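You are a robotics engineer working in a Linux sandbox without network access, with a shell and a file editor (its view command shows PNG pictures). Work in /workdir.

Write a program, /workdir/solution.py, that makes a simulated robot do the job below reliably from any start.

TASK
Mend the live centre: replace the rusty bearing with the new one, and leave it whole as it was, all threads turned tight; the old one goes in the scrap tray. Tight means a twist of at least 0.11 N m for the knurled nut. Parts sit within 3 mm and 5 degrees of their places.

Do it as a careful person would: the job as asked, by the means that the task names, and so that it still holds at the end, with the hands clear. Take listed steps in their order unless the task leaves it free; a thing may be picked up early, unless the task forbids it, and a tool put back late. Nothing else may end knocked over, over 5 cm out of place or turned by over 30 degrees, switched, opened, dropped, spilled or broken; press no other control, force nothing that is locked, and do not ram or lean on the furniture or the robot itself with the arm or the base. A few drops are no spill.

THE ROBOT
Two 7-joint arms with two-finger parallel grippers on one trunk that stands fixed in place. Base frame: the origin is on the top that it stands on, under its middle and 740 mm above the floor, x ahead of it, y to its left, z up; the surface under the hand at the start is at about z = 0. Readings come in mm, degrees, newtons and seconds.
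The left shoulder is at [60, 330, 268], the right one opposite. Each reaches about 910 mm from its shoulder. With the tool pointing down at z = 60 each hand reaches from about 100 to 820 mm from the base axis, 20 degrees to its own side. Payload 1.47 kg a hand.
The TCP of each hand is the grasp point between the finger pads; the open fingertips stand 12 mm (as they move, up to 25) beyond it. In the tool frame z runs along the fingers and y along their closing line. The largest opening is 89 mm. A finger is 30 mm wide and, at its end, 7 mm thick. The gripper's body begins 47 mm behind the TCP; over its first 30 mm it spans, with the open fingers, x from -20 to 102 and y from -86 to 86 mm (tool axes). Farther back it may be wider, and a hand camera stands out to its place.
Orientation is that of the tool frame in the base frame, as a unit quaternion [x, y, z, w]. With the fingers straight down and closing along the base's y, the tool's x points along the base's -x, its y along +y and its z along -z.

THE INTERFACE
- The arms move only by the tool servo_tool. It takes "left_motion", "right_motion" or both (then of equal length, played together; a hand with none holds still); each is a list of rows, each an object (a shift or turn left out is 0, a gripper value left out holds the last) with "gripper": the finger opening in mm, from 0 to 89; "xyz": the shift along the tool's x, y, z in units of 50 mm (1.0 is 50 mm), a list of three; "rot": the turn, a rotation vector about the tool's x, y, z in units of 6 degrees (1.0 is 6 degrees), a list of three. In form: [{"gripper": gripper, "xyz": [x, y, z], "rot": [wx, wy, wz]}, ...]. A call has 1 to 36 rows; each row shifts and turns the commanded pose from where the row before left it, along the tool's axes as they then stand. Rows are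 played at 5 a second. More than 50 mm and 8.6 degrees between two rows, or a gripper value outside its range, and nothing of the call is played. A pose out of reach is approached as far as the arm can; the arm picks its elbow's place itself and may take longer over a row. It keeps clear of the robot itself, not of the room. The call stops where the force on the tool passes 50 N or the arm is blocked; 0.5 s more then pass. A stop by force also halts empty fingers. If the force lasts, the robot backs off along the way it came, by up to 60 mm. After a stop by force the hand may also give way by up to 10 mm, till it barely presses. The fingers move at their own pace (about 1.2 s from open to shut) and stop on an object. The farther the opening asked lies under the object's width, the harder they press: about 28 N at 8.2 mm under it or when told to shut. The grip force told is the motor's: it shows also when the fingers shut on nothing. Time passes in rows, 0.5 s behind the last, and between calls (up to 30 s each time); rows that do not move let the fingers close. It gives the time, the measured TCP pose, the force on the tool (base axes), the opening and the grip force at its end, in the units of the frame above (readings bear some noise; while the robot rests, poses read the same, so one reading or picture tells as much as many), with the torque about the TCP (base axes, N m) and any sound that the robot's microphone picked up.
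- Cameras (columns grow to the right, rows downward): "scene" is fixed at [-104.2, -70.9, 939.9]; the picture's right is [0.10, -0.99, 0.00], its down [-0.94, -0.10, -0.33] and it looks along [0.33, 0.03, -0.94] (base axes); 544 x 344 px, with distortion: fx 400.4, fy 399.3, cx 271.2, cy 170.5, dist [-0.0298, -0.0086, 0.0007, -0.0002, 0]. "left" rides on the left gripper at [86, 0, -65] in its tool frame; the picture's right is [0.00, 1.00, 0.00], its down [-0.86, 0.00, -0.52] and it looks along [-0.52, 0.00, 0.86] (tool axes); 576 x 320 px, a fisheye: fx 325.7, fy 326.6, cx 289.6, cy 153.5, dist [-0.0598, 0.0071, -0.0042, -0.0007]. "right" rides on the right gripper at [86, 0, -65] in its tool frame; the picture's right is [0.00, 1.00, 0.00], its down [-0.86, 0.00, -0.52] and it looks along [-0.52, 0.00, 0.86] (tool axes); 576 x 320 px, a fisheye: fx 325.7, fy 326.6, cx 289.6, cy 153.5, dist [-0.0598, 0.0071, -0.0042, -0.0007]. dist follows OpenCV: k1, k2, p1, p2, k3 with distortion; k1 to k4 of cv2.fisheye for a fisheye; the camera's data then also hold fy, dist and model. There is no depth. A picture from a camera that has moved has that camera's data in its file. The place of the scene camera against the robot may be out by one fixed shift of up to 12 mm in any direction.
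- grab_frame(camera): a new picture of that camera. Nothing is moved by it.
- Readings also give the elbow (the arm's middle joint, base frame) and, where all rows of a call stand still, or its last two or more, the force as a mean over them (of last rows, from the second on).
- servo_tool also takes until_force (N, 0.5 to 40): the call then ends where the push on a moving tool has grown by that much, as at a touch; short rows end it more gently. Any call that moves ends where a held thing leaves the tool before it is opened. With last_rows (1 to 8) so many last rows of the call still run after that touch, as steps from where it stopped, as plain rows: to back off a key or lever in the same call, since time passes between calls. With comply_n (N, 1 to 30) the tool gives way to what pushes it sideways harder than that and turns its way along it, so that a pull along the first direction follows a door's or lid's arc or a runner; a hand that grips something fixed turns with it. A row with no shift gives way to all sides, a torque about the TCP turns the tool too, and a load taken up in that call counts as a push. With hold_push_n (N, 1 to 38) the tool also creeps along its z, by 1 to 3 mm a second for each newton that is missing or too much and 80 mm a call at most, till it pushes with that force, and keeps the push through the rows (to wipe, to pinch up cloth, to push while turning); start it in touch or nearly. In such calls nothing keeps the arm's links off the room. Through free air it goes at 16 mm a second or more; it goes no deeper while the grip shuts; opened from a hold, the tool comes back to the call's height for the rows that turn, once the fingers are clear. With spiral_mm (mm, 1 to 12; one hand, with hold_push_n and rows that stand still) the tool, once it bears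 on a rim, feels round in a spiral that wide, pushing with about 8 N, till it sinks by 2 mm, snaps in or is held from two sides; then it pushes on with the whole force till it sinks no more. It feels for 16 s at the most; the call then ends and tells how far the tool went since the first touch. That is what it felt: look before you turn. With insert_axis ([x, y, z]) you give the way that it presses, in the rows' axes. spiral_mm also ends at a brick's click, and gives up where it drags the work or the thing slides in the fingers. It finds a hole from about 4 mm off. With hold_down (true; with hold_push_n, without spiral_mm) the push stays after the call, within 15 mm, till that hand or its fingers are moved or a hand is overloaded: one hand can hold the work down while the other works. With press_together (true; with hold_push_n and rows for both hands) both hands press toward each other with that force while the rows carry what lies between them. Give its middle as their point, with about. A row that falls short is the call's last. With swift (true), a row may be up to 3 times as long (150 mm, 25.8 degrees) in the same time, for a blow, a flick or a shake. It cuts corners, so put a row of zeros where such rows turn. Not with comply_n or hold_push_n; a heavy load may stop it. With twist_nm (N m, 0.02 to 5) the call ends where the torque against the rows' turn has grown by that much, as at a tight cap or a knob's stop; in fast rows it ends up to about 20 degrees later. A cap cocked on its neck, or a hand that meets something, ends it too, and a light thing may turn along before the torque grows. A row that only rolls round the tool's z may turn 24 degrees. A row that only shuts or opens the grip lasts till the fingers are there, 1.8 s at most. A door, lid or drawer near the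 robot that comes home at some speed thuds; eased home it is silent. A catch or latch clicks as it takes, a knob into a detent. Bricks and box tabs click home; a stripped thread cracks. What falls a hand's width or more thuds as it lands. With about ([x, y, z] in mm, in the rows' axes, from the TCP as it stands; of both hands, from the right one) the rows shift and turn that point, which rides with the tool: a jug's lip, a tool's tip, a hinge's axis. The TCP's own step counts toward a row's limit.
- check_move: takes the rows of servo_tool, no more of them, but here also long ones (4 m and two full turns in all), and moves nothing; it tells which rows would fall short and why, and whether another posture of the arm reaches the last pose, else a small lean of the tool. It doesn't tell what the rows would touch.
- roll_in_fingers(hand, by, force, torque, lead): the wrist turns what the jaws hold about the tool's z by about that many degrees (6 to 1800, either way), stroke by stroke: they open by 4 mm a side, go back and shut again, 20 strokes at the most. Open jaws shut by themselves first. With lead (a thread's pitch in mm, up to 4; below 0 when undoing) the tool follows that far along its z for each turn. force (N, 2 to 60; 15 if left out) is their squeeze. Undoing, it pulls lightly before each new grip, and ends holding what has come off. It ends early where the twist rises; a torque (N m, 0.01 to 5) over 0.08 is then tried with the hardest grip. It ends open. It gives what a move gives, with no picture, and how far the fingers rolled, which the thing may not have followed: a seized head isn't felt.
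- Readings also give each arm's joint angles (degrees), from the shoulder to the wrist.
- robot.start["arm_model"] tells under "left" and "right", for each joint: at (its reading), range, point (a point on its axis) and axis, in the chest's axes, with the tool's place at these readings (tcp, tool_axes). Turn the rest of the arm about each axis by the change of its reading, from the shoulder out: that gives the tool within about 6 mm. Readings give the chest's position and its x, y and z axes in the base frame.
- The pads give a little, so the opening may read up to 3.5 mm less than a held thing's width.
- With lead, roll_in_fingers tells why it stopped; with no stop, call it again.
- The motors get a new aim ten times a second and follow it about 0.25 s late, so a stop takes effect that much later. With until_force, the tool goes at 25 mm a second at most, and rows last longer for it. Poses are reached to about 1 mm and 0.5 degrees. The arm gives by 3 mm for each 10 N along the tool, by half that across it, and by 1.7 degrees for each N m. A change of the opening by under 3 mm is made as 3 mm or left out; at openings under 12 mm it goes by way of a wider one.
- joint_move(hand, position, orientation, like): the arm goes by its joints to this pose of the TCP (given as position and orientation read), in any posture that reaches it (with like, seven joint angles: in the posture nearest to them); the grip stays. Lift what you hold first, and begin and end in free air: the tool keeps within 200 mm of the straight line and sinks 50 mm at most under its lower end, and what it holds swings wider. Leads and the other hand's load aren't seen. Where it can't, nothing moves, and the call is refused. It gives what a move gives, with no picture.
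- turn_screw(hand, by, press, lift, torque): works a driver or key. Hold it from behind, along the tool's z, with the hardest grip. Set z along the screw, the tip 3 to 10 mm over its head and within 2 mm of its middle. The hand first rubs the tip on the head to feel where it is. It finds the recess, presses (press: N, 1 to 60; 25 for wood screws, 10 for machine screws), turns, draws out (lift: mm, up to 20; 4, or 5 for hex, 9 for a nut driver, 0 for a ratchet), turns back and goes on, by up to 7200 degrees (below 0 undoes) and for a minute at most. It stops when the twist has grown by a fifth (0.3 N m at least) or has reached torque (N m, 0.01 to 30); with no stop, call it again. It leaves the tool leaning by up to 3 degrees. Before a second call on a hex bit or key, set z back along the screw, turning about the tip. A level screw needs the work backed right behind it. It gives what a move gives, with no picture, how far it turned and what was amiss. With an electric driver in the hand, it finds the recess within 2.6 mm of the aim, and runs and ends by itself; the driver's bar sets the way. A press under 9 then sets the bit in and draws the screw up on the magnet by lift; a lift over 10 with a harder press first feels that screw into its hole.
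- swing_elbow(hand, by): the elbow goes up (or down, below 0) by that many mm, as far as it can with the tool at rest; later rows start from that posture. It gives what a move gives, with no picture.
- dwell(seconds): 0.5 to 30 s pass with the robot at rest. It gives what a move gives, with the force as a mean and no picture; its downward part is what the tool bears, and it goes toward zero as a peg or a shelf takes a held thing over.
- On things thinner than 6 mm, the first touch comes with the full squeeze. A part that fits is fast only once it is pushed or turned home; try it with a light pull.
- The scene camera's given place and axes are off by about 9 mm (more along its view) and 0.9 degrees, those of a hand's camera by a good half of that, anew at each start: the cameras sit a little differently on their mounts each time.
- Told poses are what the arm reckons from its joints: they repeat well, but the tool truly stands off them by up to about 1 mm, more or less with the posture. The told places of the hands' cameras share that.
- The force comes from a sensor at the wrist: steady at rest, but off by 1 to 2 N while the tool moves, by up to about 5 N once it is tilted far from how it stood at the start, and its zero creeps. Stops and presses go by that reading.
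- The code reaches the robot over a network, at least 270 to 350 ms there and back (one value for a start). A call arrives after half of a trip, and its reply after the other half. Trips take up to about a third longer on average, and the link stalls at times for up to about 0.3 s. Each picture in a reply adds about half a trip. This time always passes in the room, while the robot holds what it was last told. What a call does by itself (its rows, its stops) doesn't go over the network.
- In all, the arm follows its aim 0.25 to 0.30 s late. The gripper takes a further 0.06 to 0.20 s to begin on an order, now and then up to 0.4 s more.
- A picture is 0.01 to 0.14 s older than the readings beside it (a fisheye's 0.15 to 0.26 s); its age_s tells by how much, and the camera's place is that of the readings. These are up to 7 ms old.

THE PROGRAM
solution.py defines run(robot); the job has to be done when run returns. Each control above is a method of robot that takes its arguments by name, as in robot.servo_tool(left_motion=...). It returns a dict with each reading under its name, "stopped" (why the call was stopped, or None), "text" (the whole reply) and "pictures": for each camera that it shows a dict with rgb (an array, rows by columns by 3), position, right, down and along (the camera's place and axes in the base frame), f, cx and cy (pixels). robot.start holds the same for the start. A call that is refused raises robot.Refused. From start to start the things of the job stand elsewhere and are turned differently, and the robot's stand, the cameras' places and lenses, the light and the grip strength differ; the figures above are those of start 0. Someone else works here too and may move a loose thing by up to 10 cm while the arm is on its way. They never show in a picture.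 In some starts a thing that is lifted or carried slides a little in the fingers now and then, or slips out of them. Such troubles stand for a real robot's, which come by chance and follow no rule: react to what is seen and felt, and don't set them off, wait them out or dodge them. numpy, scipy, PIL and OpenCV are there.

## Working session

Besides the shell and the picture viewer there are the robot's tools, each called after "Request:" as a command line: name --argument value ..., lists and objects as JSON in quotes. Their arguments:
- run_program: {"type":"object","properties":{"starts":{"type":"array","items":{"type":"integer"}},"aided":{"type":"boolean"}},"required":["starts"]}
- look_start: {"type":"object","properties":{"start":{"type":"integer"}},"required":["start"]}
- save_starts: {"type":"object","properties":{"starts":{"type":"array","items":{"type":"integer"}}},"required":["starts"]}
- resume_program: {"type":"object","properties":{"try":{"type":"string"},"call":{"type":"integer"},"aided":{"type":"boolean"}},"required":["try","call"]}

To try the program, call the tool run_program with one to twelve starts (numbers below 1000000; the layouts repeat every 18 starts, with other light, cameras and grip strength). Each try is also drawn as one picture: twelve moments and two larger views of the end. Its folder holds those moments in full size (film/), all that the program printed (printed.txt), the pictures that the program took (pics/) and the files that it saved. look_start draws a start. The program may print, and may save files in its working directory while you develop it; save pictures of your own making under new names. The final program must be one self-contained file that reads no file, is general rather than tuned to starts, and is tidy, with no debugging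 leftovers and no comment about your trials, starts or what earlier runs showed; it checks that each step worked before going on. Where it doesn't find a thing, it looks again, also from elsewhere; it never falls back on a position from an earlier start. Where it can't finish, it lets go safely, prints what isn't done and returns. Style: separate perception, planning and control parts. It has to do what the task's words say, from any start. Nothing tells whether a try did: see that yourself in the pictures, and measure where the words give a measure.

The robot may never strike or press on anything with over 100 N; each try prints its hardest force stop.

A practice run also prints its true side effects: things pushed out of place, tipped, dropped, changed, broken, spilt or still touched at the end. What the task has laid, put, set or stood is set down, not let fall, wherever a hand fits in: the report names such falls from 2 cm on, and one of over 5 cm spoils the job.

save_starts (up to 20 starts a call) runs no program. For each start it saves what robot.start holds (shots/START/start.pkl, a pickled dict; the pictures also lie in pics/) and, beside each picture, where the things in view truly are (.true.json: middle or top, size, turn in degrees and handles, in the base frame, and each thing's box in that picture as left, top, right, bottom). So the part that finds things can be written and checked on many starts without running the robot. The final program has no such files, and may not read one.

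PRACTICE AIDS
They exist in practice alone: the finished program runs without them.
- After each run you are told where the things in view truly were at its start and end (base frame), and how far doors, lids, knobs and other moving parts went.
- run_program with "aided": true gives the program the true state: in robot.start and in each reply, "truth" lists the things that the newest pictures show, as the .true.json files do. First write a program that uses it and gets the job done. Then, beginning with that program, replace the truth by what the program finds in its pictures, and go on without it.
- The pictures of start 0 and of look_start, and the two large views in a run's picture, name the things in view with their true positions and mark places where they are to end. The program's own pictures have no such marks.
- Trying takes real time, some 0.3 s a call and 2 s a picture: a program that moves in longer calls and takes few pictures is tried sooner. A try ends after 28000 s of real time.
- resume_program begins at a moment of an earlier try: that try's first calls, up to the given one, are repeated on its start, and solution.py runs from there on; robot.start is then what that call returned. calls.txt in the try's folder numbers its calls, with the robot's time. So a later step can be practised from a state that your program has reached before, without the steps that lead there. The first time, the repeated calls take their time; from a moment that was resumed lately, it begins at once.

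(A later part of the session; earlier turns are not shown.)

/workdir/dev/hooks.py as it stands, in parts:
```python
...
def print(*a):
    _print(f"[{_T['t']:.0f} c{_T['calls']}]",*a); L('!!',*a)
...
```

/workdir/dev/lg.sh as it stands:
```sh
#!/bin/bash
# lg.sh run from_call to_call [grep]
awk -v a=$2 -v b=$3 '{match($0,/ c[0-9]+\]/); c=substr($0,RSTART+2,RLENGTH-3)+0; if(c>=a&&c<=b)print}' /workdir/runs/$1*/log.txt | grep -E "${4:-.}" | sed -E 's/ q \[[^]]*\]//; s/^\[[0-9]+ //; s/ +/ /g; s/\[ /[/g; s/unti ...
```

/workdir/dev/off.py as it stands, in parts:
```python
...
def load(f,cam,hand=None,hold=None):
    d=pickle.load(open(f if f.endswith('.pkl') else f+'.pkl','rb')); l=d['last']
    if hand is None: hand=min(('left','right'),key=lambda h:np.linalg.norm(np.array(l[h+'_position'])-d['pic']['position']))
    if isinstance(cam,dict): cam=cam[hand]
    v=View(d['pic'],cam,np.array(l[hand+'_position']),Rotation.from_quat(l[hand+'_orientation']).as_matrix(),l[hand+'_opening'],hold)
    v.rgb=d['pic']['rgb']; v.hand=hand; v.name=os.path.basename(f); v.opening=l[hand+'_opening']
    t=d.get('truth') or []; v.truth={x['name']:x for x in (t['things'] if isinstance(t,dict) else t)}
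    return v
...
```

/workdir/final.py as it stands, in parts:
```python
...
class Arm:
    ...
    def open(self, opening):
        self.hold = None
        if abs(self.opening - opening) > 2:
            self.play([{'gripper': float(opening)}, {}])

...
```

Request:
run_program --starts '[1,3,7,10,13,2]' --aided true

```text
start 1: the program ran to its end; ended at 963 s after 379 calls; force stops 0; side effects: none; picture: runs/020_start1/film.png
truly, at the start (base frame, mm): new bearing middle [309.0, -140.0, 6.0], turned -7.0 degrees; steel cone middle [175.0, -110.0, 74.0], turned -90.0 degrees; knurled nut middle [175.0, -110.0, 107.0], turned -90.0 degrees; centre scrap top [260.0, -341.0, 4.0], turned -116.0 degrees; leaflet middle [508.0, -102.0, 133.0], turned -105.0 degrees; bearing box middle [530.0, -440.0, 11.0], turned -104.0 degrees; scrap tray middle [260.0, -341.0, 14.0], turned -116.0 degrees
truly, at the end (base frame, mm): steel cone middle [175.0, -110.0, 74.0], turned -89.0 degrees; knurled nut middle [175.0, -110.0, 107.0], turned -69.0 degrees; rusty bearing middle [260.0, -326.0, 10.0], turned -64.0 degrees; centre scrap top [260.0, -341.0, 4.0], turned -116.0 degrees; scrap tray middle [260.0, -341.0, 14.0], turned -116.0 degrees; leaflet middle [508.0, -102.0, 133.0], turned -105.0 degrees
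truly, parts that move: tool box lid turns from 0 (shut) to 105 (open) degrees: -0 at the start, -0 to -0 on the way, -0 at the end
[487 c194] Trying to fit the new bearing: the fingers shut to 18 mm, not on the new bearing.
[493 c198] Trying to fit the new bearing: the new bearing is no longer where it was.
[948 c372] The nut was turned tight with 0.29 N m.
[955 c377] The live centre is mended and the rusty bearing lies in the scrap tray.

start 3: the program ran to its end; ended at 983 s after 373 calls; force stops 0; side effects: none; picture: runs/020_start3/film.png
truly, at the start (base frame, mm): new bearing middle [230.0, 3.0, 6.0], turned -69.0 degrees; steel cone middle [225.0, 140.0, 74.0], turned -90.0 degrees; knurled nut middle [225.0, 140.0, 107.0], turned -90.0 degrees; centre scrap top [115.0, -139.0, 4.0], turned -68.0 degrees; leaflet middle [536.0, 105.0, 133.0], turned -72.0 degrees; bearing box middle [580.0, -190.0, 11.0], turned -104.0 degrees
truly, at the end (base frame, mm): steel cone middle [225.0, 140.0, 74.0], turned -90.0 degrees; knurled nut middle [225.0, 140.0, 107.0], turned -177.0 degrees; rusty bearing middle [119.0, -126.0, 10.0], turned -131.0 degrees; centre scrap top [115.0, -139.0, 4.0], turned -68.0 degrees; scrap tray middle [115.0, -139.0, 14.0], turned -68.0 degrees
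truly, parts that move: tool box lid turns from 0 (shut) to 105 (open) degrees: -0 at the start, -0 to -0 on the way, -0 at the end
[940 c356] The nut was turned tight with 0.21 N m.
[975 c371] The live centre is mended and the rusty bearing lies in the scrap tray.

start 7: the program ran to its end; ended at 1042 s after 432 calls; force stops 0; side effects: none; picture: runs/020_start7/film.png
truly, at the start (base frame, mm): new bearing middle [133.0, 88.0, 6.0], turned 27.0 degrees; steel cone middle [175.0, 190.0, 74.0], turned -90.0 degrees; knurled nut middle [175.0, 190.0, 107.0], turned -90.0 degrees; centre scrap top [143.0, -121.0, 4.0], turned -62.0 degrees; tool box lid middle [569.0, 660.0, 167.0], turned to -0.0 degrees (shut 0.0, open 105.0); leaflet middle [527.0, 205.0, 133.0], turned -72.0 degrees; tool box middle [570.0, 660.0, 62.0], turned -88.0 degrees; bearing box middle [530.0, -140.0, 11.0], turned -104.0 degrees
truly, at the end (base frame, mm): steel cone middle [175.0, 190.0, 74.0], turned -91.0 degrees; knurled nut middle [175.0, 190.0, 107.0], turned 6.0 degrees; rusty bearing middle [151.0, -116.0, 10.0], turned -137.0 degrees; centre scrap top [143.0, -121.0, 4.0], turned -62.0 degrees; tool box lid middle [569.0, 660.0, 167.0], turned to -0.0 degrees (shut 0.0, open 105.0); tool box middle [570.0, 660.0, 62.0], turned -88.0 degrees; scrap tray middle [143.0, -121.0, 14.0], turned -62.0 degrees
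truly, parts that move: tool box lid turns from 0 (shut) to 105 (open) degrees: -0 at the start, -0 to -0 on the way, -0 at the end
[522 c219] Trying to fit the new bearing: the fingers shut to 18 mm, not on the new bearing.
[1027 c425] The nut was turned tight with 0.21 N m.
[1034 c430] The live centre is mended and the rusty bearing lies in the scrap tray.

start 10: the program ran to its end; ended at 1081 s after 438 calls; force stops 0; side effects: none; picture: runs/020_start10/film.png
truly, at the start (base frame, mm): new bearing middle [294.0, -291.0, 6.0], turned 95.0 degrees; steel cone middle [225.0, -260.0, 74.0], turned -90.0 degrees; knurled nut middle [225.0, -260.0, 107.0], turned -90.0 degrees; centre scrap top [186.0, -540.0, 4.0], turned -72.0 degrees; tool box lid middle [619.0, 210.0, 167.0], turned to -0.0 degrees (shut 0.0, open 105.0); leaflet middle [484.0, -253.0, 133.0], turned -94.0 degrees; scrap tray middle [186.0, -540.0, 14.0], turned -72.0 degrees; bearing box middle [580.0, -590.0, 11.0], turned -104.0 degrees; tool box middle [620.0, 210.0, 62.0], turned -88.0 degrees
truly, at the end (base frame, mm): steel cone middle [225.0, -260.0, 74.0], turned -80.0 degrees; knurled nut middle [225.0, -260.0, 107.0], turned 2.0 degrees; rusty bearing middle [183.0, -532.0, 10.0], turned -173.0 degrees; centre scrap top [186.0, -540.0, 4.0], turned -72.0 degrees; tool box lid middle [619.0, 210.0, 167.0], turned to -0.0 degrees (shut 0.0, open 105.0); scrap tray middle [186.0, -540.0, 14.0], turned -72.0 degrees; tool box middle [620.0, 210.0, 62.0], turned -88.0 degrees
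truly, parts that move: tool box lid turns from 0 (shut) to 105 (open) degrees: -0 at the start, -0 to -0 on the way, -0 at the end
[1046 c422] The nut was turned tight with 0.20 N m.
[1073 c436] The live centre is mended and the rusty bearing lies in the scrap tray.

start 13: the program ran to its end; ended at 1269 s after 561 calls; force stops 0; side effects: none; picture: runs/020_start13/film.png
truly, at the start (base frame, mm): new bearing middle [247.0, 212.0, 6.0], turned 8.0 degrees; steel cone middle [175.0, 290.0, 74.0], turned -90.0 degrees; knurled nut middle [175.0, 290.0, 107.0], turned -90.0 degrees; centre scrap top [195.0, 71.0, 4.0], turned 26.0 degrees; leaflet middle [480.0, 233.0, 133.0], turned -93.0 degrees; scrap tray middle [195.0, 71.0, 14.0], turned 26.0 degrees; bearing box middle [530.0, -40.0, 11.0], turned -104.0 degrees; tool box lid middle [569.0, 760.0, 167.0], turned to -0.0 degrees (shut 0.0, open 105.0)
truly, at the end (base frame, mm): new bearing middle [175.0, 290.0, 56.0], turned 17.0 degrees; steel cone middle [174.0, 290.0, 74.0], turned -76.0 degrees; knurled nut middle [175.0, 290.0, 107.0], turned -28.0 degrees; rusty bearing middle [189.0, 72.0, 10.0], turned -109.0 degrees; centre scrap top [195.0, 71.0, 4.0], turned 26.0 degrees; scrap tray middle [195.0, 71.0, 14.0], turned 26.0 degrees; leaflet middle [480.0, 233.0, 133.0], turned -93.0 degrees
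truly, parts that move: tool box lid turns from 0 (shut) to 105 (open) degrees: -0 at the start, -0 to -0 on the way, -0 at the end
[1254 c554] The nut was turned tight with 0.20 N m.
[1262 c559] The live centre is mended and the rusty bearing lies in the scrap tray.

start 2: the program ran to its end; ended at 1047 s after 418 calls; force stops 0; side effects: none; picture: runs/020_start2/film.png
truly, at the start (base frame, mm): new bearing middle [379.0, 218.0, 6.0], turned -165.0 degrees; steel cone middle [329.0, 293.0, 74.0], turned -135.0 degrees; knurled nut middle [329.0, 293.0, 107.0], turned -135.0 degrees; centre scrap top [116.0, 138.0, 4.0], turned 111.0 degrees; leaflet middle [518.0, 144.0, 133.0], turned -138.0 degrees; bearing box middle [346.0, -191.0, 11.0], turned -149.0 degrees
truly, at the end (base frame, mm): steel cone middle [329.0, 293.0, 74.0], turned -134.0 degrees; knurled nut middle [329.0, 293.0, 107.0], turned 108.0 degrees; rusty bearing middle [121.0, 129.0, 10.0], turned -138.0 degrees; centre scrap top [115.0, 138.0, 4.0], turned 111.0 degrees; scrap tray middle [115.0, 138.0, 14.0], turned 111.0 degrees
[1012 c403] The nut was turned tight with 0.22 N m.
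[1039 c416] The live centre is mended and the rusty bearing lies in the scrap tray.
```

Request:
run_program --starts '[4,8,9,12,14,15,16,17]' --aided true

```text
start 4: the program ran to its end; ended at 947 s after 366 calls; force stops 0; side effects: none; picture: runs/021_start4/film.png
truly, at the start (base frame, mm): new bearing middle [379.0, 67.0, 6.0], turned -155.0 degrees; steel cone middle [225.0, 140.0, 74.0], turned -90.0 degrees; knurled nut middle [225.0, 140.0, 107.0], turned -90.0 degrees; centre scrap top [165.0, -41.0, 4.0], turned -85.0 degrees; leaflet middle [577.0, 88.0, 133.0], turned -100.0 degrees; tool box lid middle [619.0, 610.0, 167.0], turned to -0.0 degrees (shut 0.0, open 105.0); bearing box middle [580.0, -190.0, 11.0], turned -104.0 degrees; tool box middle [620.0, 610.0, 62.0], turned -88.0 degrees
truly, at the end (base frame, mm): new bearing middle [225.0, 140.0, 56.0], turned -124.0 degrees; steel cone middle [225.0, 140.0, 74.0], turned -95.0 degrees; knurled nut middle [225.0, 140.0, 107.0], turned -67.0 degrees; rusty bearing middle [164.0, -48.0, 10.0], turned -130.0 degrees; centre scrap top [165.0, -41.0, 4.0], turned -85.0 degrees; tool box lid middle [619.0, 610.0, 167.0], turned to -0.0 degrees (shut 0.0, open 105.0); scrap tray middle [165.0, -41.0, 14.0], turned -85.0 degrees
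truly, parts that move: tool box lid turns from 0 (shut) to 105 (open) degrees: -0 at the start, -0 to -0 on the way, -0 at the end
[932 c359] The nut was turned tight with 0.21 N m.
[939 c364] The live centre is mended and the rusty bearing lies in the scrap tray.

start 8: the program ran to its end; ended at 1043 s after 414 calls; force stops 0; side effects: none; picture: runs/021_start8/film.png
truly, at the start (base frame, mm): new bearing middle [246.0, 41.0, 6.0], turned 122.0 degrees; steel cone middle [175.0, -10.0, 74.0], turned -90.0 degrees; knurled nut middle [175.0, -10.0, 107.0], turned -90.0 degrees; centre scrap top [261.0, -264.0, 4.0], turned 21.0 degrees; leaflet middle [520.0, -30.0, 133.0], turned -106.0 degrees; scrap tray middle [261.0, -264.0, 14.0], turned 21.0 degrees; bearing box middle [530.0, -340.0, 11.0], turned -104.0 degrees; tool box lid middle [569.0, 460.0, 167.0], turned to -0.0 degrees (shut 0.0, open 105.0)
truly, at the end (base frame, mm): steel cone middle [175.0, -10.0, 74.0], turned -84.0 degrees; knurled nut middle [175.0, -10.0, 107.0], turned -62.0 degrees; rusty bearing middle [257.0, -260.0, 10.0], turned -84.0 degrees; centre scrap top [261.0, -264.0, 4.0], turned 21.0 degrees; scrap tray middle [261.0, -264.0, 14.0], turned 21.0 degrees; leaflet middle [520.0, -30.0, 133.0], turned -106.0 degrees
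truly, parts that move: tool box lid turns from 0 (shut) to 105 (open) degrees: -0 at the start, -0 to -0 on the way, -0 at the end
[469 c185] Trying to lay the rusty bearing in the scrap tray: the rusty bearing slipped out of the fingers.
[546 c221] Trying to fit the new bearing: the new bearing slipped out of the fingers.
[1028 c407] The nut was turned tight with 0.23 N m.
[1036 c412] The live centre is mended and the rusty bearing lies in the scrap tray.

start 9: the program ran to its end; ended at 1855 s after 708 calls; force stops 0; side effects: centre nut on the floor; picture: runs/021_start9/film.png
truly, at the start (base frame, mm): new bearing middle [280.0, -100.0, 6.0], turned -91.0 degrees; steel cone middle [225.0, 40.0, 74.0], turned -90.0 degrees; knurled nut middle [225.0, 40.0, 107.0], turned -90.0 degrees; centre scrap top [251.0, -226.0, 4.0], turned -118.0 degrees; leaflet middle [509.0, 47.0, 133.0], turned -79.0 degrees; scrap tray middle [251.0, -226.0, 14.0], turned -118.0 degrees
truly, at the end (base frame, mm): new bearing middle [280.0, -100.0, 6.0], turned -91.0 degrees; steel cone middle [225.0, 40.0, 74.0], turned -90.0 degrees; knurled nut middle [-1164.0, 1172.0, -726.0], turned 128.0 degrees; centre scrap top [252.0, -226.0, 4.0], turned -119.0 degrees; tool box lid middle [619.0, 510.0, 167.0], turned to -0.0 degrees (shut 0.0, open 105.0); tool box middle [620.0, 510.0, 62.0], turned -88.0 degrees; scrap tray middle [252.0, -226.0, 14.0], turned -119.0 degrees; leaflet middle [509.0, 47.0, 133.0], turned -79.0 degrees
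truly, parts that move: tool box lid turns from 0 (shut) to 105 (open) degrees: -0 at the start, -0 to -0 on the way, -0 at the end
[298 c104] Trying to take off the knurled nut: the knurled nut slipped out of the fingers.
[451 c163] Trying to take off the knurled nut: the knurled nut is no longer where it was.
[769 c287] Trying to take off the knurled nut: the knurled nut is nowhere to be seen.
[1101 c415] Trying to take off the knurled nut: the fingers met something on their way to the knurled nut.
[1116 c423] Trying to take off the knurled nut: the fingers met something on their way to the knurled nut.
[1122 c427] Trying to take off the knurled nut: the knurled nut is no longer where it was.
[1502 c572] Trying to take off the knurled nut: the knurled nut is no longer where it was.
[1847 c706] Trying to take off the knurled nut: the knurled nut is no longer where it was.
[1847 c706] Stopped: could not take off the knurled nut. Not done: take off the knurled nut; take off the steel cone; take off the sealed bearing; take off the brass sleeve; lay the rusty bearing in the scrap tray; fit the new bearing; fit the brass sleeve; fit the sealed bearing; fit the steel cone; screw the knurled nut tight; see that the rusty bearing lies in the tray.

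start 12: the program ran to its end; ended at 968 s after 376 calls; force stops 0; side effects: none; picture: runs/021_start12/film.png
truly, at the start (base frame, mm): new bearing middle [122.0, 116.0, 6.0], turned 164.0 degrees; steel cone middle [225.0, 40.0, 74.0], turned -90.0 degrees; knurled nut middle [225.0, 40.0, 107.0], turned -90.0 degrees; centre scrap top [155.0, -110.0, 4.0], turned -86.0 degrees; leaflet middle [565.0, 32.0, 133.0], turned -86.0 degrees; scrap tray middle [155.0, -110.0, 14.0], turned -86.0 degrees; bearing box middle [580.0, -290.0, 11.0], turned -104.0 degrees
truly, at the end (base frame, mm): new bearing middle [225.0, 40.0, 56.0], turned 180.0 degrees; steel cone middle [225.0, 40.0, 74.0], turned -91.0 degrees; knurled nut middle [225.0, 40.0, 107.0], turned 152.0 degrees; rusty bearing middle [152.0, -116.0, 10.0], turned -126.0 degrees; centre scrap top [155.0, -110.0, 4.0], turned -86.0 degrees; tool box lid middle [619.0, 510.0, 167.0], turned to -0.0 degrees (shut 0.0, open 105.0); scrap tray middle [155.0, -110.0, 14.0], turned -86.0 degrees; tool box middle [620.0, 510.0, 62.0], turned -88.0 degrees
truly, parts that move: tool box lid turns from 0 (shut) to 105 (open) degrees: -0 at the start, -0 to -0 on the way, -0 at the end
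[952 c369] The nut was turned tight with 0.29 N m.
[960 c374] The live centre is mended and the rusty bearing lies in the scrap tray.

start 14: the program ran to its end; ended at 45 s after 32 calls; force stops 0; side effects: none; picture: runs/021_start14/film.png
truly, at the start (base frame, mm): new bearing middle [104.0, 162.0, 6.0], turned 29.0 degrees; steel cone middle [225.0, 90.0, 74.0], turned -90.0 degrees; knurled nut middle [225.0, 90.0, 107.0], turned -90.0 degrees; centre scrap top [154.0, -60.0, 4.0], turned -121.0 degrees; tool box lid middle [619.0, 560.0, 167.0], turned to -0.0 degrees (shut 0.0, open 105.0); leaflet middle [582.0, 104.0, 133.0], turned -78.0 degrees; tool box middle [620.0, 560.0, 62.0], turned -88.0 degrees
truly, at the end (base frame, mm): new bearing middle [104.0, 162.0, 6.0], turned 29.0 degrees; steel cone middle [225.0, 90.0, 74.0], turned -90.0 degrees; knurled nut middle [225.0, 90.0, 107.0], turned -90.0 degrees; centre scrap top [154.0, -60.0, 4.0], turned -121.0 degrees; leaflet middle [582.0, 104.0, 133.0], turned -78.0 degrees; tool box lid middle [619.0, 560.0, 167.0], turned to -0.0 degrees (shut 0.0, open 105.0)
truly, parts that move: tool box lid turns from 0 (shut) to 105 (open) degrees: -0 at the start, -0 to -0 on the way, -0 at the end
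[6 c4] Trying to find the live centre, the tray and the new bearing: the left hand did not get where it was sent.
[12 c8] Trying to find the live centre, the tray and the new bearing: the left hand did not get where it was sent.
[17 c12] Trying to find the live centre, the tray and the new bearing: the left hand did not get where it was sent.
[23 c16] Trying to find the live centre, the tray and the new bearing: the left hand did not get where it was sent.
[28 c20] Trying to find the live centre, the tray and the new bearing: the left hand did not get where it was sent.
[34 c24] Trying to find the live centre, the tray and the new bearing: the left hand did not get where it was sent.
[39 c28] Trying to find the live centre, the tray and the new bearing: the left hand did not get where it was sent.
[45 c32] Trying to find the live centre, the tray and the new bearing: the left hand did not get where it was sent.
[45 c32] Stopped: could not find the live centre, the tray and the new bearing. Not done: find the live centre, the tray and the new bearing; measure the spindle; take off the knurled nut; take off the steel cone; take off the sealed bearing; take off the brass sleeve; lay the rusty bearing in the scrap tray; fit the new bearing; fit the brass sleeve; fit the sealed bearing; fit the steel cone; screw the knurled nut tight; see that the rusty bearing lies in the tray.

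start 15: the program ran to its end; ended at 998 s after 394 calls; force stops 0; side effects: none; picture: runs/021_start15/film.png
truly, at the start (base frame, mm): new bearing middle [126.0, -137.0, 6.0], turned -178.0 degrees; steel cone middle [225.0, -160.0, 74.0], turned -90.0 degrees; knurled nut middle [225.0, -160.0, 107.0], turned -90.0 degrees; centre scrap top [303.0, -335.0, 4.0], turned -158.0 degrees; leaflet middle [548.0, -207.0, 133.0], turned -79.0 degrees; tool box lid middle [619.0, 310.0, 167.0], turned to -0.0 degrees (shut 0.0, open 105.0); scrap tray middle [303.0, -335.0, 14.0], turned -158.0 degrees; bearing box middle [580.0, -490.0, 11.0], turned -104.0 degrees
truly, at the end (base frame, mm): steel cone middle [225.0, -160.0, 74.0], turned -90.0 degrees; knurled nut middle [225.0, -160.0, 107.0], turned -85.0 degrees; rusty bearing middle [299.0, -324.0, 10.0], turned -78.0 degrees; centre scrap top [303.0, -335.0, 4.0], turned -158.0 degrees; tool box lid middle [619.0, 310.0, 167.0], turned to -0.0 degrees (shut 0.0, open 105.0); leaflet middle [548.0, -207.0, 133.0], turned -79.0 degrees; scrap tray middle [303.0, -335.0, 14.0], turned -158.0 degrees; tool box middle [620.0, 310.0, 62.0], turned -88.0 degrees
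truly, parts that move: tool box lid turns from 0 (shut) to 105 (open) degrees: -0 at the start, -0 to -0 on the way, -0 at the end
[523 c213] Trying to fit the brass sleeve: the fingers shut to 12 mm, not on the brass sleeve.
[529 c217] Trying to fit the brass sleeve: the brass sleeve is no longer where it was.
[964 c378] The nut was turned tight with 0.20 N m.
[991 c392] The live centre is mended and the rusty bearing lies in the scrap tray.

start 16: the program ran to its end; ended at 1078 s after 429 calls; force stops 0; side effects: none; picture: runs/021_start16/film.png
truly, at the start (base frame, mm): new bearing middle [208.0, -60.0, 6.0], turned 5.0 degrees; steel cone middle [225.0, 140.0, 74.0], turned -90.0 degrees; knurled nut middle [225.0, 140.0, 107.0], turned -90.0 degrees; centre scrap top [167.0, -179.0, 4.0], turned -121.0 degrees; leaflet middle [505.0, 137.0, 133.0], turned -81.0 degrees; bearing box middle [580.0, -190.0, 11.0], turned -104.0 degrees; scrap tray middle [167.0, -179.0, 14.0], turned -121.0 degrees; tool box lid middle [619.0, 610.0, 167.0], turned to -0.0 degrees (shut 0.0, open 105.0)
truly, at the end (base frame, mm): steel cone middle [225.0, 140.0, 74.0], turned -90.0 degrees; knurled nut middle [225.0, 140.0, 107.0], turned -66.0 degrees; rusty bearing middle [170.0, -174.0, 10.0], turned -81.0 degrees; centre scrap top [167.0, -179.0, 4.0], turned -121.0 degrees; scrap tray middle [167.0, -179.0, 14.0], turned -121.0 degrees
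truly, parts that move: tool box lid turns from 0 (shut) to 105 (open) degrees: -0 at the start, -0 to -0 on the way, -0 at the end
[1034 c412] The nut was turned tight with 0.23 N m.
[1070 c427] The live centre is mended and the rusty bearing lies in the scrap tray.

start 17: the program ran to its end; ended at 964 s after 363 calls; force stops 0; side effects: none; picture: runs/021_start17/film.png
truly, at the start (base frame, mm): new bearing middle [295.0, 31.0, 6.0], turned 75.0 degrees; steel cone middle [175.0, -10.0, 74.0], turned -90.0 degrees; knurled nut middle [175.0, -10.0, 107.0], turned -90.0 degrees; centre scrap top [51.0, -179.0, 4.0], turned -128.0 degrees; leaflet middle [516.0, -63.0, 133.0], turned -105.0 degrees; bearing box middle [530.0, -340.0, 11.0], turned -104.0 degrees
truly, at the end (base frame, mm): steel cone middle [175.0, -10.0, 74.0], turned -91.0 degrees; knurled nut middle [175.0, -10.0, 107.0], turned -51.0 degrees; rusty bearing middle [48.0, -175.0, 10.0], turned -69.0 degrees; centre scrap top [51.0, -179.0, 4.0], turned -128.0 degrees; scrap tray middle [51.0, -179.0, 14.0], turned -128.0 degrees
truly, parts that move: tool box lid turns from 0 (shut) to 105 (open) degrees: -0 at the start, -0 to -0 on the way, -0 at the end
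[949 c356] The nut was turned tight with 0.20 N m.
[956 c361] The live centre is mended and the rusty bearing lies in the scrap tray.
```

```bash
cd /workdir; grep -h -o "heard: [a-z ]*" runs/02*/log.txt runs/018*/log.txt | sort | uniq -c; grep -h -o "\]t1[0-9][0-9]" runs/0*/log.txt | sort | uniq -c
```

```text
      3 heard: thud
      1 ]t100
      5 ]t101
      1 ]t102
      2 ]t103
```

```bash
cd /workdir && sed -n 1,12p runs/021_start14/log.txt | cut -c1-330; echo; dev/lg.sh 021_start9 92 170 | head -120
```

```text
[0 c0] > attempt find the live centre, the tray and the new bearing .
[2 c1]      servo l 5  [384.9 339.3 400.3] h-180 l0.0 F [ 0.3  0.1 -0.1] Tz 0.0 op 89.0 q [  76  -50  -42  112  -32  106 -144]  
[5 c2]      servo l 10  [385.2 339.3 399.8] h122 l0.0 F [0.  0.1 0.1] Tz 0.0 op 89.0 q [ 114  -77  -36  107  -52  134 -175]  
[6 c4]      servo l 10  [385.  339.3 399.8] h103 l-0.2 F [-0.1 -0.2  0.1] Tz 0.01 op 89.0 q [ 140  -90  -20  103  -60  156 -175]  
[6 c4] !! Trying to find the live centre, the tray and the new bearing: the left hand did not get where it was sent.
[8 c5]      servo l 3  [384.9 339.3 399.9] h103 l-0.0 F [-0.3 -0.3  0.2] Tz 0.0 op 89.0 q [ 140  -90  -20  103  -60  156 -175]  
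[10 c6]      servo l 6  [385.1 339.4 400.5] h121 l0.1 F [-0.2 -0.4  0.5] Tz 0.0 op 89.0 q [ 134  -88  -24  103  -59  152 -160]  
[12 c8]      servo l 10  [385.2 339.3 400.2] h102 l-0.1 F [ 0.  -0.4  0.2] Tz 0.0 op 89.0 q [ 140  -90  -20  102  -60  157 -175]  
[12 c8] !! Trying to find the live centre, the tray and the new bearing: the left hand did not get where it was sent.
[13 c9]      servo l 3  [385.2 339.3 400.2] h102 l0.0 F [ 0.  -0.3  0.3] Tz 0.0 op 89.0 q [ 140  -90  -20  102  -60  157 -175]  
[15 c10]      servo l 6  [385.5 339.2 400.1] h121 l0.1 F [ 0.  -0.1  0.3] Tz 0.0 op 89.0 q [ 134  -88  -24  103  -59  152 -161]  
[17 c12]      servo l 10  [385.  339.2 400.2] h102 l0.2 F [0.  0.  0.4] Tz 0.0 op 89.0 q [ 140  -90  -20  102  -60  157 -175]  

c92] r 30 [224.8 40.2 134.3] h177 l0.2 F [-0.2 0.2 4.1] Tz -0.03 op 27.3 
c93] r 6 {'uf': 4.5} [224.8 40.2 134.3] h176 l0.2 F [0.2 1. 1. ] Tz 0.02 op 27.3 STOP4 force on the to 
c94] r 3 [224.8 40.1 134.3] h176 l0.2 F [1.2 3.1 -0.5] Tz 0.01 op 27.3 
c94] = nut_is_caught -> True
c95] r 2 [224.9 38.5 134.3] h176 l0.2 F [-0.4 -0.2 0.4] Tz 0.0 op 35.9 
c96] r 31 [224.9 39.3 134.2] h-44 l0.0 F [-0.5 -0.4 0.9] Tz -0.01 op 35.9 
c97] r 3 [225.3 39.7 134.4] h-44 l0.0 F [1.1 1.4 1.2] Tz 0.0 op 26.5 
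c98] r 3 [225.3 39.7 134.4] h-44 l0.0 F [0. 0.1 1.3] Tz 0.0 op 26.5 
c99] r 30 [224.7 40.1 135.5] h176 l0.0 F [-3.4 0.2 4.1] Tz -0.01 op 26.5 
c100] r 6 {'uf': 4.5} [225.5 38.9 138.1] h176 l0.0 F [-0.4 -0.1 0.2] Tz 0.0 op 26.5 
c100] = nut_is_caught -> False
c101] = learn_hold v19 -> (H[0. 0. 19.3]u0.0s[-0.1 -0.9 19.3]u-0.8 0.93) TRUE[226.0, 39.0, 119.0]t0inhand[-0.5 0.1 19.1]
c102] r 5 {'uf': 14} [225.2 39.5 148. ] h176 l0.0 F [-0.8 -0.2 0.4] Tz 0.0 op 26.5 
c102] > lay_aside right
c104] r 19 [227.7 102.2 147.3] h168 l-0.0 F [-0.7 -0.5 0.8] Tz 0.0 op 13.3 STOP6 held thing left 
c104] !! Trying to take off the knurled nut: the knurled nut slipped out of the fingers.
c105] r 2 [227.8 102.3 147.6] h168 l-0.0 F [-0.6 -0.5 0.7] Tz 0.0 op 43.3 ['heard: thud, thud']
c105] > find knurled nut
c106] r 2 [227.8 102.3 147.5] h168 l-0.0 F [-0.7 -0.5 0.6] Tz -0.01 op 88.9 
c108] r 19 [202.3 102.3 199.9] h180 l-0.1 F [-0.6 -0.3 0.8] Tz 0.0 op 88.9 
c109] = find_lying v20 knurled nut -> (P[184. 89.6 18. ]t0@10 0.34) TRUE[-1164.0, 1172.0, -726.0]t90
c109] = find_lying v20 knurled nut -> (P[291.2 -165.4 16.3]t49@-123 0.59) TRUE[-1164.0, 1172.0, -726.0]t90
c111] r 16 [227.7 126.8 199.8] h80 l-0.1 F [-0.6 -0.5 1. ] Tz 0.0 op 88.9 
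c112] = find_lying v21 knurled nut -> (P[281.8 -99.6 8. ]t0@-31 0.38) TRUE[-1164.0, 1172.0, -726.0]t90
c112] = find_lying v21 knurled nut -> (P[225.1 -158.9 15.4]t50@-12 0.55) TRUE[-1164.0, 1172.0, -726.0]t90
c114] r 28 [252.8 77.4 200.3] h-40 l-0.1 F [-0.4 -0.4 1.1] Tz 0.0 op 88.9 
c115] = find_lying v22 knurled nut -> (P[263. 86.1 18. ]t0@107 0.32) TRUE[-1164.0, 1172.0, -726.0]t90
c115] = find_lying v22 knurled nut -> (P[265.1 83.1 23. ]t100@-0 0.45) TRUE[-1164.0, 1172.0, -726.0]t90
c117] r 20 [277.8 52.2 300. ] h-40 l-0.1 F [-0.7 -0.4 0.9] Tz 0.0 op 88.9 
c118] = find_lying v23 knurled nut -> (P[262.2 -10. 18. ]t0@-17 0.53) TRUE[-1164.0, 1172.0, -726.0]t90
c118] = find_lying v23 knurled nut -> (P[260.9 -12.2 22.5]t26@40 0.56) TRUE[-1164.0, 1172.0, -726.0]t90
c120] r 16 [251.8 151.8 300. ] h60 l0.0 F [-0.6 -0.7 0.9] Tz 0.0 op 88.9 
c121] = find_lying v24 knurled nut -> (P[261.2 -1.9 18. ]t0@-162 0.56) TRUE[-1164.0, 1172.0, -726.0]t90
c121] = find_lying v24 knurled nut -> (P[282. -90.5 15.3]t54@-66 0.80) TRUE[-1164.0, 1172.0, -726.0]t90
c123] r 20 [282.3 -90. 149.9] h40 l0.1 F [-0.4 -0.4 1. ] Tz 0.0 op 88.9 
c124] = find_lying v25 knurled nut -> (P[285.9 -94.5 8. ]t0@-25 0.09) TRUE[-1164.0, 1172.0, -726.0]t90
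c124] = find_lying v25 knurled nut -> (P[280.9 -102.4 13. ]t93@109 0.44) TRUE[-1164.0, 1172.0, -726.0]t90
c124] = inspect knurled nut -> (P[280.9 -102.4 13. ]t93@109 0.44) TRUE[-1164.0, 1172.0, -726.0]t90
c126] r 34 [152.8 101.9 300. ] h180 l-0.2 F [-0.4 -0.2 0.7] Tz 0.0 op 88.9 
c127] = find_lying v26 knurled nut -> (P[252.8 -6.5 18. ]t0@163 0.42) TRUE[-1164.0, 1172.0, -726.0]t90
c127] = find_lying v26 knurled nut -> (P[222.6 -158.6 15.5]t50@-14 0.88) TRUE[-1164.0, 1172.0, -726.0]t90
c129] r 20 [223.1 -158.2 149.3] h140 l0.4 F [-0.2 -0.3 1. ] Tz -0.01 op 88.9 
c130] = find_lying v27 knurled nut -> (None 0.00) TRUE[-1164.0, 1172.0, -726.0]t90
c130] = find_lying v27 knurled nut -> (P[216.4 -177.8 19.3]t53@-35 0.76) TRUE[-1164.0, 1172.0, -726.0]t90
c132] r 16 [216.3 -177.1 149.4] h40 l0.2 F [-0.8 -0.4 0.8] Tz -0.01 op 88.9 
c133] = find_lying v28 knurled nut -> (None 0.00) TRUE[-1164.0, 1172.0, -726.0]t90
c133] = find_lying v28 knurled nut -> (P[259.9 -147.9 13.1]t92@69 0.55) TRUE[-1164.0, 1172.0, -726.0]t90
c133] = inspect knurled nut -> (P[216.5 -177.8 18.7]t54@-35 0.30) TRUE[-1164.0, 1172.0, -726.0]t90
c135] r 25 [315.4 -75.2 400.2] h45 l-0.1 F [-0.9 -0.4 0.8] Tz -0.01 op 88.9 
c136] r 3 [315.4 -75.3 400.2] h45 l-0.1 F [-1. -0.4 0.8] Tz 0.0 op 88.9 
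c137] r 18 [315.3 -75.3 399.9] h165 l0.0 F [-0.8 -0.3 0.7] Tz -0.01 op 88.9 
c139] r 10 [315.1 -75.3 400. ] h105 l0.0 F [-0.7 -0.3 0.5] Tz 0.0 op 88.9 
c141] r 10 [315.2 -75.6 400.5] h45 l0.1 F [-0.7 -0.3 0.5] Tz 0.0 op 88.9 
c143] r 10 [315.2 -75.6 399.8] h-15 l0.0 F [-0.6 -0.2 0.4] Tz -0.01 op 88.9 
c145] r 10 [314.4 -75.3 400. ] h-75 l-0.0 F [-0.8 0.2 0.5] Tz 0.0 op 88.9 
c146] = find_lying v29 knurled nut -> (P[521.8 380.5 8. ]t0@-57 0.21) TRUE[-1164.0, 1172.0, -726.0]t90
c146] = find_lying v29 knurled nut -> (P[285.4 -161.9 13.1]t93@50 0.79) TRUE[-1164.0, 1172.0, -726.0]t90
c148] r 23 [286. -161.8 150.1] h-60 l-0.1 F [-0.7 -0.2 0.5] Tz -0.01 op 88.9 
c149] = find_lying v34 knurled nut -> (None 0.00) TRUE[-1164.0, 1172.0, -726.0]t90
c149] = find_lying v34 knurled nut -> (P[289.1 -167.7 13.2]t92@59 0.53) TRUE[-1164.0, 1172.0, -726.0]t90
c151] r 16 [289.4 -167.1 150.6] h40 l0.1 F [-0.5 -0.3 0.6] Tz 0.0 op 88.9 
c152] = find_lying v35 knurled nut -> (None 0.00) TRUE[-1164.0, 1172.0, -726.0]t90
c152] = find_lying v35 knurled nut -> (P[316.5 -180. 19.2]t59@-126 0.69) TRUE[-1164.0, 1172.0, -726.0]t90
c152] = inspect knurled nut -> (P[289.4 -166.8 13.3]t85@58 0.00) TRUE[-1164.0, 1172.0, -726.0]t90
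c152] = find_lying v30 knurled nut -> (P[768.7 -581.1 8. ]t0@27 0.23) TRUE[-1164.0, 1172.0, -726.0]t90
c152] = find_lying v30 knurled nut -> (P[187.7 -229. 13.1]t93@151 0.01) TRUE[-1164.0, 1172.0, -726.0]t90
c152] = find_lying v31 knurled nut -> (P[235.4 16.1 18. ]t0@102 0.44) TRUE[-1164.0, 1172.0, -726.0]t90
c152] = find_lying v31 knurled nut -> (P[287.6 -267.3 13.1]t93@149 0.79) TRUE[-1164.0, 1172.0, -726.0]t90
c154] r 16 [287.7 -267.3 149.7] h20 l0.2 F [-0.4 -0.1 0.7] Tz 0.0 op 88.9 
c155] = find_lying v36 knurled nut -> (None 0.00) TRUE[-1164.0, 1172.0, -726.0]t90
c155] = find_lying v36 knurled nut -> (P[299.1 -254.8 13.2]t86@148 0.59) TRUE[-1164.0, 1172.0, -726.0]t90
c157] r 16 [298.9 -254.8 150.3] h-80 l0.0 F [-0.6 -0.1 0.6] Tz -0.01 op 88.9 
c158] = find_lying v37 knurled nut -> (P[260.7 -301.5 8. ]t0@-143 0.29) TRUE[-1164.0, 1172.0, -726.0]t90
c158] = find_lying v37 knurled nut -> (P[292.5 -258.7 15. ]t62@149 0.77) TRUE[-1164.0, 1172.0, -726.0]t90
c158] = inspect knurled nut -> (P[293.4 -258.7 14.3]t70@150 0.83) TRUE[-1164.0, 1172.0, -726.0]t90
c158] > pick knurled nut right
c159] r 2 [298.9 -254.7 150.3] h-80 l0.0 F [-0.5 0. 0.6] Tz 0.0 op 42.5 
c161] r 36 [301.2 -263. 150. ] h150 l30.2 F [-1.6 -0.7 1.5] Tz -0.13 op 42.5 
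c162] r 5 [301.2 -262.5 90.6] h150 l30.1 F [-1.7 -0.6 1.7] Tz -0.12 op 42.5 
c163] !! Trying to take off the knurled nut: the knurled nut is no longer where it was.
c163] > find knurled nut
c164] r 2 [301.2 -262.4 90.6] h150 l30.1 F [-1.8 -0.6 1.6] Tz -0.12 op 88.5 
c166] r 21 [268.8 -234. 199.6] h140 l0.1 F [-0.5 -0.5 0.7] Tz 0.0 op 88.5 
c167] = find_lying v39 knurled nut -> (P[525.6 -160.2 8. ]t0@-49 0.19) TRUE[-1164.0, 1172.0, -726.0]t90
c167] = find_lying v39 knurled nut -> (P[292.1 -275.3 15.1]t61@-43 0.26) TRUE[-1164.0, 1172.0, -726.0]t90
c169] r 28 [318.8 -258.7 199.6] h20 l-0.3 F [-0.7 -0.2 0.6] Tz -0.01 op 88.5 
c170] = find_lying v40 knurled nut -> (P[213.5 20.9 18. ]t0@49 0.27) TRUE[-1164.0, 1172.0, -726.0]t90
c170] = find_lying v40 knurled nut -> (P[278. -158.9 13.1]t95@49 0.30) TRUE[-1164.0, 1172.0, -726.0]t90
```

```bash
cd /workdir && for f in runs/0*/log.txt; do grep -n "held thing left" $f | while IFS=: read n rest; do echo "== $f $(echo "$rest" | sed -E 's/ q \[[^]]*\]//; s/ +/ /g' | cut -c1-150)"; tail -n +$n $f | grep -m1 "slipped" | cut -c1-120 | sed 's/.*: the/      /'; tail -n +$n $f | grep -m1 -o "TRUE\[[^]]*\]t[0-9]*"; done; done 2>/dev/null | paste - - - | cut -c1-260
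```

```text
== runs/018_start0/log.txt [777 c356] servo r 18 {'until_force': 20} [220. 173.1 61.5] h70 l0.0 F [-0.2 -0.4 -0.2] Tz 0.01 op 12.9 stopped in row 9 (right hand): the held thing 	       knurled nut slipped out of the fingers.	TRUE[225.0, 173.0, 8.0]t0
== runs/018_start11/log.txt [598 c273] servo r 17 {'until_force': 14} [174. 290.2 106.3] h-6 l-10.2 F [-0.1 -1.7 0.3] Tz -0.02 op 15.0 stopped in row 6 (right hand): the held thi	       brass sleeve slipped out of the fingers.	TRUE[175.0, 290.0, 69.0]t0
== runs/018_start11/log.txt [809 c378] servo r 34 [340.8 34.7 149.8] h-44 l-10.0 F [0.3 0.3 0.3] Tz 0.0 op 12.2 stopped in row 9 (right hand): the held thing left ['heard: thud']	       brass sleeve slipped out of the fingers.	TRUE[423.0, -36.0, 12.0]t90
== runs/018_start11/log.txt [947 c445] servo r 17 {'until_force': 20} [257.7 183.8 47.5] h50 l-9.7 F [ 1.4 -0.1 0.3] Tz -0.03 op 20.4 stopped in row 5 (right hand): the held thin	       sealed bearing slipped out of the fingers.	TRUE[260.0, 183.0, 6.0]t0
== runs/021_start8/log.txt [469 c185] servo l 20 {'until_force': 14} [174.6 -10.4 106. ] h-66 l-0.0 F [-0.2 -0.4 0.1] Tz 0.01 op 17.7 stopped in row 8 (left hand): the held thin	       rusty bearing slipped out of the fingers.	TRUE[175.0, -10.0, 56.0]t0
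== runs/021_start8/log.txt [546 c221] servo l 18 {'until_force': 20} [245.4 40.6 59.2] h20 l-0.1 F [-0.1 -0.3 0.3] Tz 0.0 op 17.7 stopped in row 9 (left hand): the held thing le	       new bearing slipped out of the fingers.	TRUE[249.0, 41.0, 6.0]t0
== runs/021_start9/log.txt [298 c104] servo r 19 [227.7 102.2 147.3] h168 l-0.0 F [-0.7 -0.5 0.8] Tz 0.0 op 13.3 stopped in row 6 (right hand): the held thing left 	       knurled nut slipped out of the fingers.	TRUE[-1164.0, 1172.0, -726.0]t90
```

View /workdir/runs/021_start9/film.png

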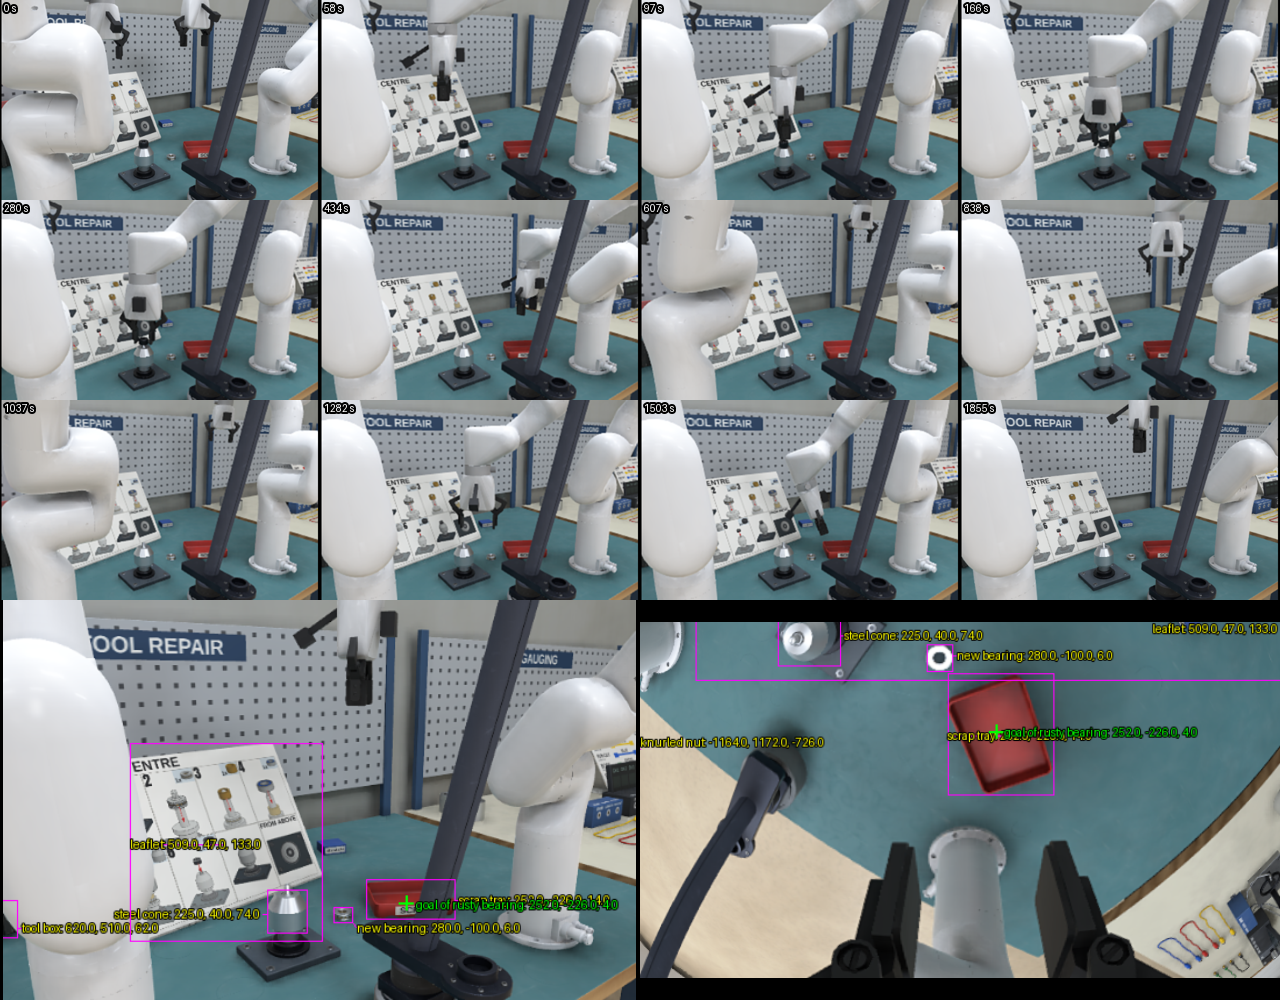

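```bash
cd /workdir && cat dev/off.py | head -70; python3 - <<'EOF'
import pickle,glob,numpy as np
for f in sorted(glob.glob('/workdir/shots/*/start.pkl'),key=lambda f:int(f.split('/')[-2])):
    s=pickle.load(open(f,'rb'))
    print(f.split('/')[-2],*[(np.round(s[h+'_position']).astype(int).tolist(),np.round(s[h+'_joint angles']).astype(int).tolist()) for h in('left','right')])
EOF
```

```text
import pickle,glob,time,sys,os,json
import numpy as np
for f in ('a_model','b_perception'): exec(compile(open(f'/workdir/src/{f}.py').read(),f,'exec'))
np.set_printoptions(suppress=True,linewidth=220,precision=2)
def load(f,cam,hand=None,hold=None):
    d=pickle.load(open(f if f.endswith('.pkl') else f+'.pkl','rb')); l=d['last']
    if hand is None: hand=min(('left','right'),key=lambda h:np.linalg.norm(np.array(l[h+'_position'])-d['pic']['position']))
    if isinstance(cam,dict): cam=cam[hand]
    v=View(d['pic'],cam,np.array(l[hand+'_position']),Rotation.from_quat(l[hand+'_orientation']).as_matrix(),l[hand+'_opening'],hold)
    v.rgb=d['pic']['rgb']; v.hand=hand; v.name=os.path.basename(f); v.opening=l[hand+'_opening']
    t=d.get('truth') or []; v.truth={x['name']:x for x in (t['things'] if isinstance(t,dict) else t)}
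    return v
def draw(v,outlines,sc=2,held=False,crop=None):
    im=cv2.resize(v.rgb[:,:,::-1],None,fx=sc,fy=sc,interpolation=cv2.INTER_CUBIC)
    for o in outlines:
        px,n,sh,su=v.trace(o,held=held)
        for u,a,b in zip(px,sh,su):
            if a: cv2.circle(im,tuple(np.round(u*sc+(sc-1)/2).astype(int)),1,(0,0,255) if b else (0,255,255),-1)
    if crop is not None:
        c=np.round(v.project(np.array(crop[0]))*sc).astype(int); h=crop[1]
        im=np.pad(im,((h,h),(h,h),(0,0))); c=np.clip(c,0,[576*sc,320*sc]); im=im[c[1]:c[1]+2*h,c[0]:c[0]+2*h].copy()
    cv2.putText(im,v.name[-24:],(4,14),0,.45,(0,255,255),1)
    return im
def sheet(ims,cols,name='/workdir/pics/m.png'):
    ims=list(ims)
    while len(ims)%cols: ims.append(ims[0]*0)
    cv2.imwrite(name,np.vstack([np.hstack(ims[i:i+cols]) for i in range(0,len(ims),cols)]))
def pout(part,pl): return part.outline.moved(pl.middle,axes_along(pl.axis))
PARTS={p.name:p for p in (NEW,RUSTY,SLEEVE,SEALED,CONE,NUT)}
def lv(run,n):
    """view n of a hooked run"""
    run=run if '/' in run else glob.glob(f'/workdir/runs/{run}*')[0]
    d=pickle.load(open(f'{run}/v{n:03d}.pkl','rb')); l=d['last']; hand=d['hand']
    fs=sorted((f for f in glob.glob(f'{run}/pics/*.json') if not os.path.basename(f).startswith('000_') and 'true' not in f),key=lambda f:int(os.path.basename(f).split('_')[0]))[n-1:]
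    assert np.allclose(json.load(open(fs[0]))['position'],d['pic']['position'],atol=.11),fs[0]
    d['pic']['rgb']=cv2.imread(fs[0][:-5]+'.png')[:,:,::-1].copy()
    cam=Camera(); cam.mount=d['mount']
    if 'mat' in d: cam.mat_colour=d['mat']
    elif n>12: cam.mat_colour=lv(run,8 if hand=='right' else 3).camera.mat_colour
    hold=d['hold'] and Hold(PARTS[d['hold'][0]],Place(d['hold'][1],d['hold'][2]),d.get('sight') and Place(*d['sight']))
    v=View(d['pic'],cam,np.array(l[hand+'_position']),Rotation.from_quat(l[hand+'_orientation']).as_matrix(),l[hand+'_opening'],hold)
    v.rgb=d['pic']['rgb']; v.hand=hand; v.name=f'{os.path.basename(run)} v{n}'; v.opening=l[hand+'_opening']; v.hold=hold; v.d=d; v.n=n
    t=d.get('truth') or []; v.truth={x['name']:x for x in (t['things'] if isinstance(t,dict) else t)}
    if 'stand' in d: v.stand=Stand(*d['stand']); v.stack=[PARTS[n] for n in d['stack']]
    return v
def nviews(run):
    run=run if '/' in run else glob.glob(f'/workdir/runs/{run}*')[0]
    return sorted(int(os.path.basename(f)[1:4]) for f in glob.glob(run+'/v???.pkl'))
exec(compile(open('/workdir/src/c_planning.py').read(),'c','exec'))
def plan_of(run):
    run=run if '/' in run else glob.glob(f'/workdir/runs/{run}*')[0]
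    st=pickle.load(open(f"/workdir/shots/{int(run.split('start')[-1])%18}/start.pkl",'rb'))
    b=BenchMap()
    for n in range(1,11): b.add(lv(run,n))
    ns=nviews(run); v=lv(run,min(ns[-1],20))
    return Planner(b,v.stand,Rectangle(*v.d['tray'],TRAY_SIZE),[Linkage(st,h) for h in('left','right')])
0 ([366, 138, 308], [61, -26, -24, 126, -10, 78, -138]) ([352, -172, 326], [62, -32, -25, 127, -13, 83, -138])
1 ([390, -33, 306], [43, 2, 4, 102, 0, 76, -132]) ([392, -507, 297], [-64, -24, 30, 125, 12, 76, 141])
2 ([433, 458, 364], [-57, -19, 31, 111, 10, 86, 152]) ([390, 24, 388], [41, 3, 6, 88, 0, 90, -133])
3 ([340, 314, 388], [55, -46, -29, 121, -21, 100, -150]) ([493, -86, 388], [6, 6, 25, 84, -2, 90, -149])
4 ([376, 402, 326], [-43, -34, 22, 129, 12, 83, 154]) ([462, -25, 372], [26, 6, 13, 86, -1, 88, -142])
5 ([348, 181, 393], [52, -30, -17, 116, -8, 93, -143]) ([356, -164, 375], [64, -30, -25, 118, -12, 90, -138])
6 ([391, -27, 365], [44, 2, 3, 92, 0, 86, -133]) ([443, -495, 313], [-70, -17, 41, 116, 11, 77, 147])
7 ([373, 521, 318], [-42, -22, 9, 124, 4, 78, 145]) ([386, 64, 351], [40, 7, 11, 88, -1, 85, -129])
8 ([455, 85, 382], [30, -2, 2, 94, 0, 88, -148]) ([389, -250, 316], [74, -42, -43, 127, -27, 87, -139])
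9 ([383, 81, 350], [37, -14, 0, 111, 0, 82, -142]) ([320, -226, 387], [63, -42, -24, 122, -16, 97, -138])
10 ([462, -9, 356], [29, 10, 13, 83, -2, 86, -138]) ([383, -513, 310], [-64, -24, 28, 124, 11, 78, 140])
11 ([186, 710, 374], [-70, -14, -1, 108, 0, 86, 109]) ([387, 59, 353], [47, 6, 3, 89, 0, 85, -130])
12 ([345, 185, 379], [64, -34, -25, 119, -14, 92, -138]) ([372, -122, 325], [57, -22, -19, 121, -7, 80, -140])
13 ([186, 710, 350], [-69, -15, -2, 112, -1, 82, 109]) ([319, 35, 366], [50, -6, 4, 100, 0, 85, -126])
14 ([385, 339, 298], [73, -57, -48, 130, -39, 94, -141]) ([391, 11, 388], [41, 1, 4, 90, 0, 89, -134])
15 ([463, -12, 351], [31, 11, 10, 84, -2, 86, -138]) ([352, -536, 389], [-56, -23, 16, 112, 6, 90, 138])
16 ([394, 302, 378], [82, -49, -44, 115, -33, 102, -139]) ([373, -118, 369], [54, -20, -16, 113, -5, 86, -141])
17 ([456, 82, 385], [28, -1, 4, 93, 0, 89, -148]) ([434, -330, 357], [-96, -61, 52, 111, 46, 109, 134])
```

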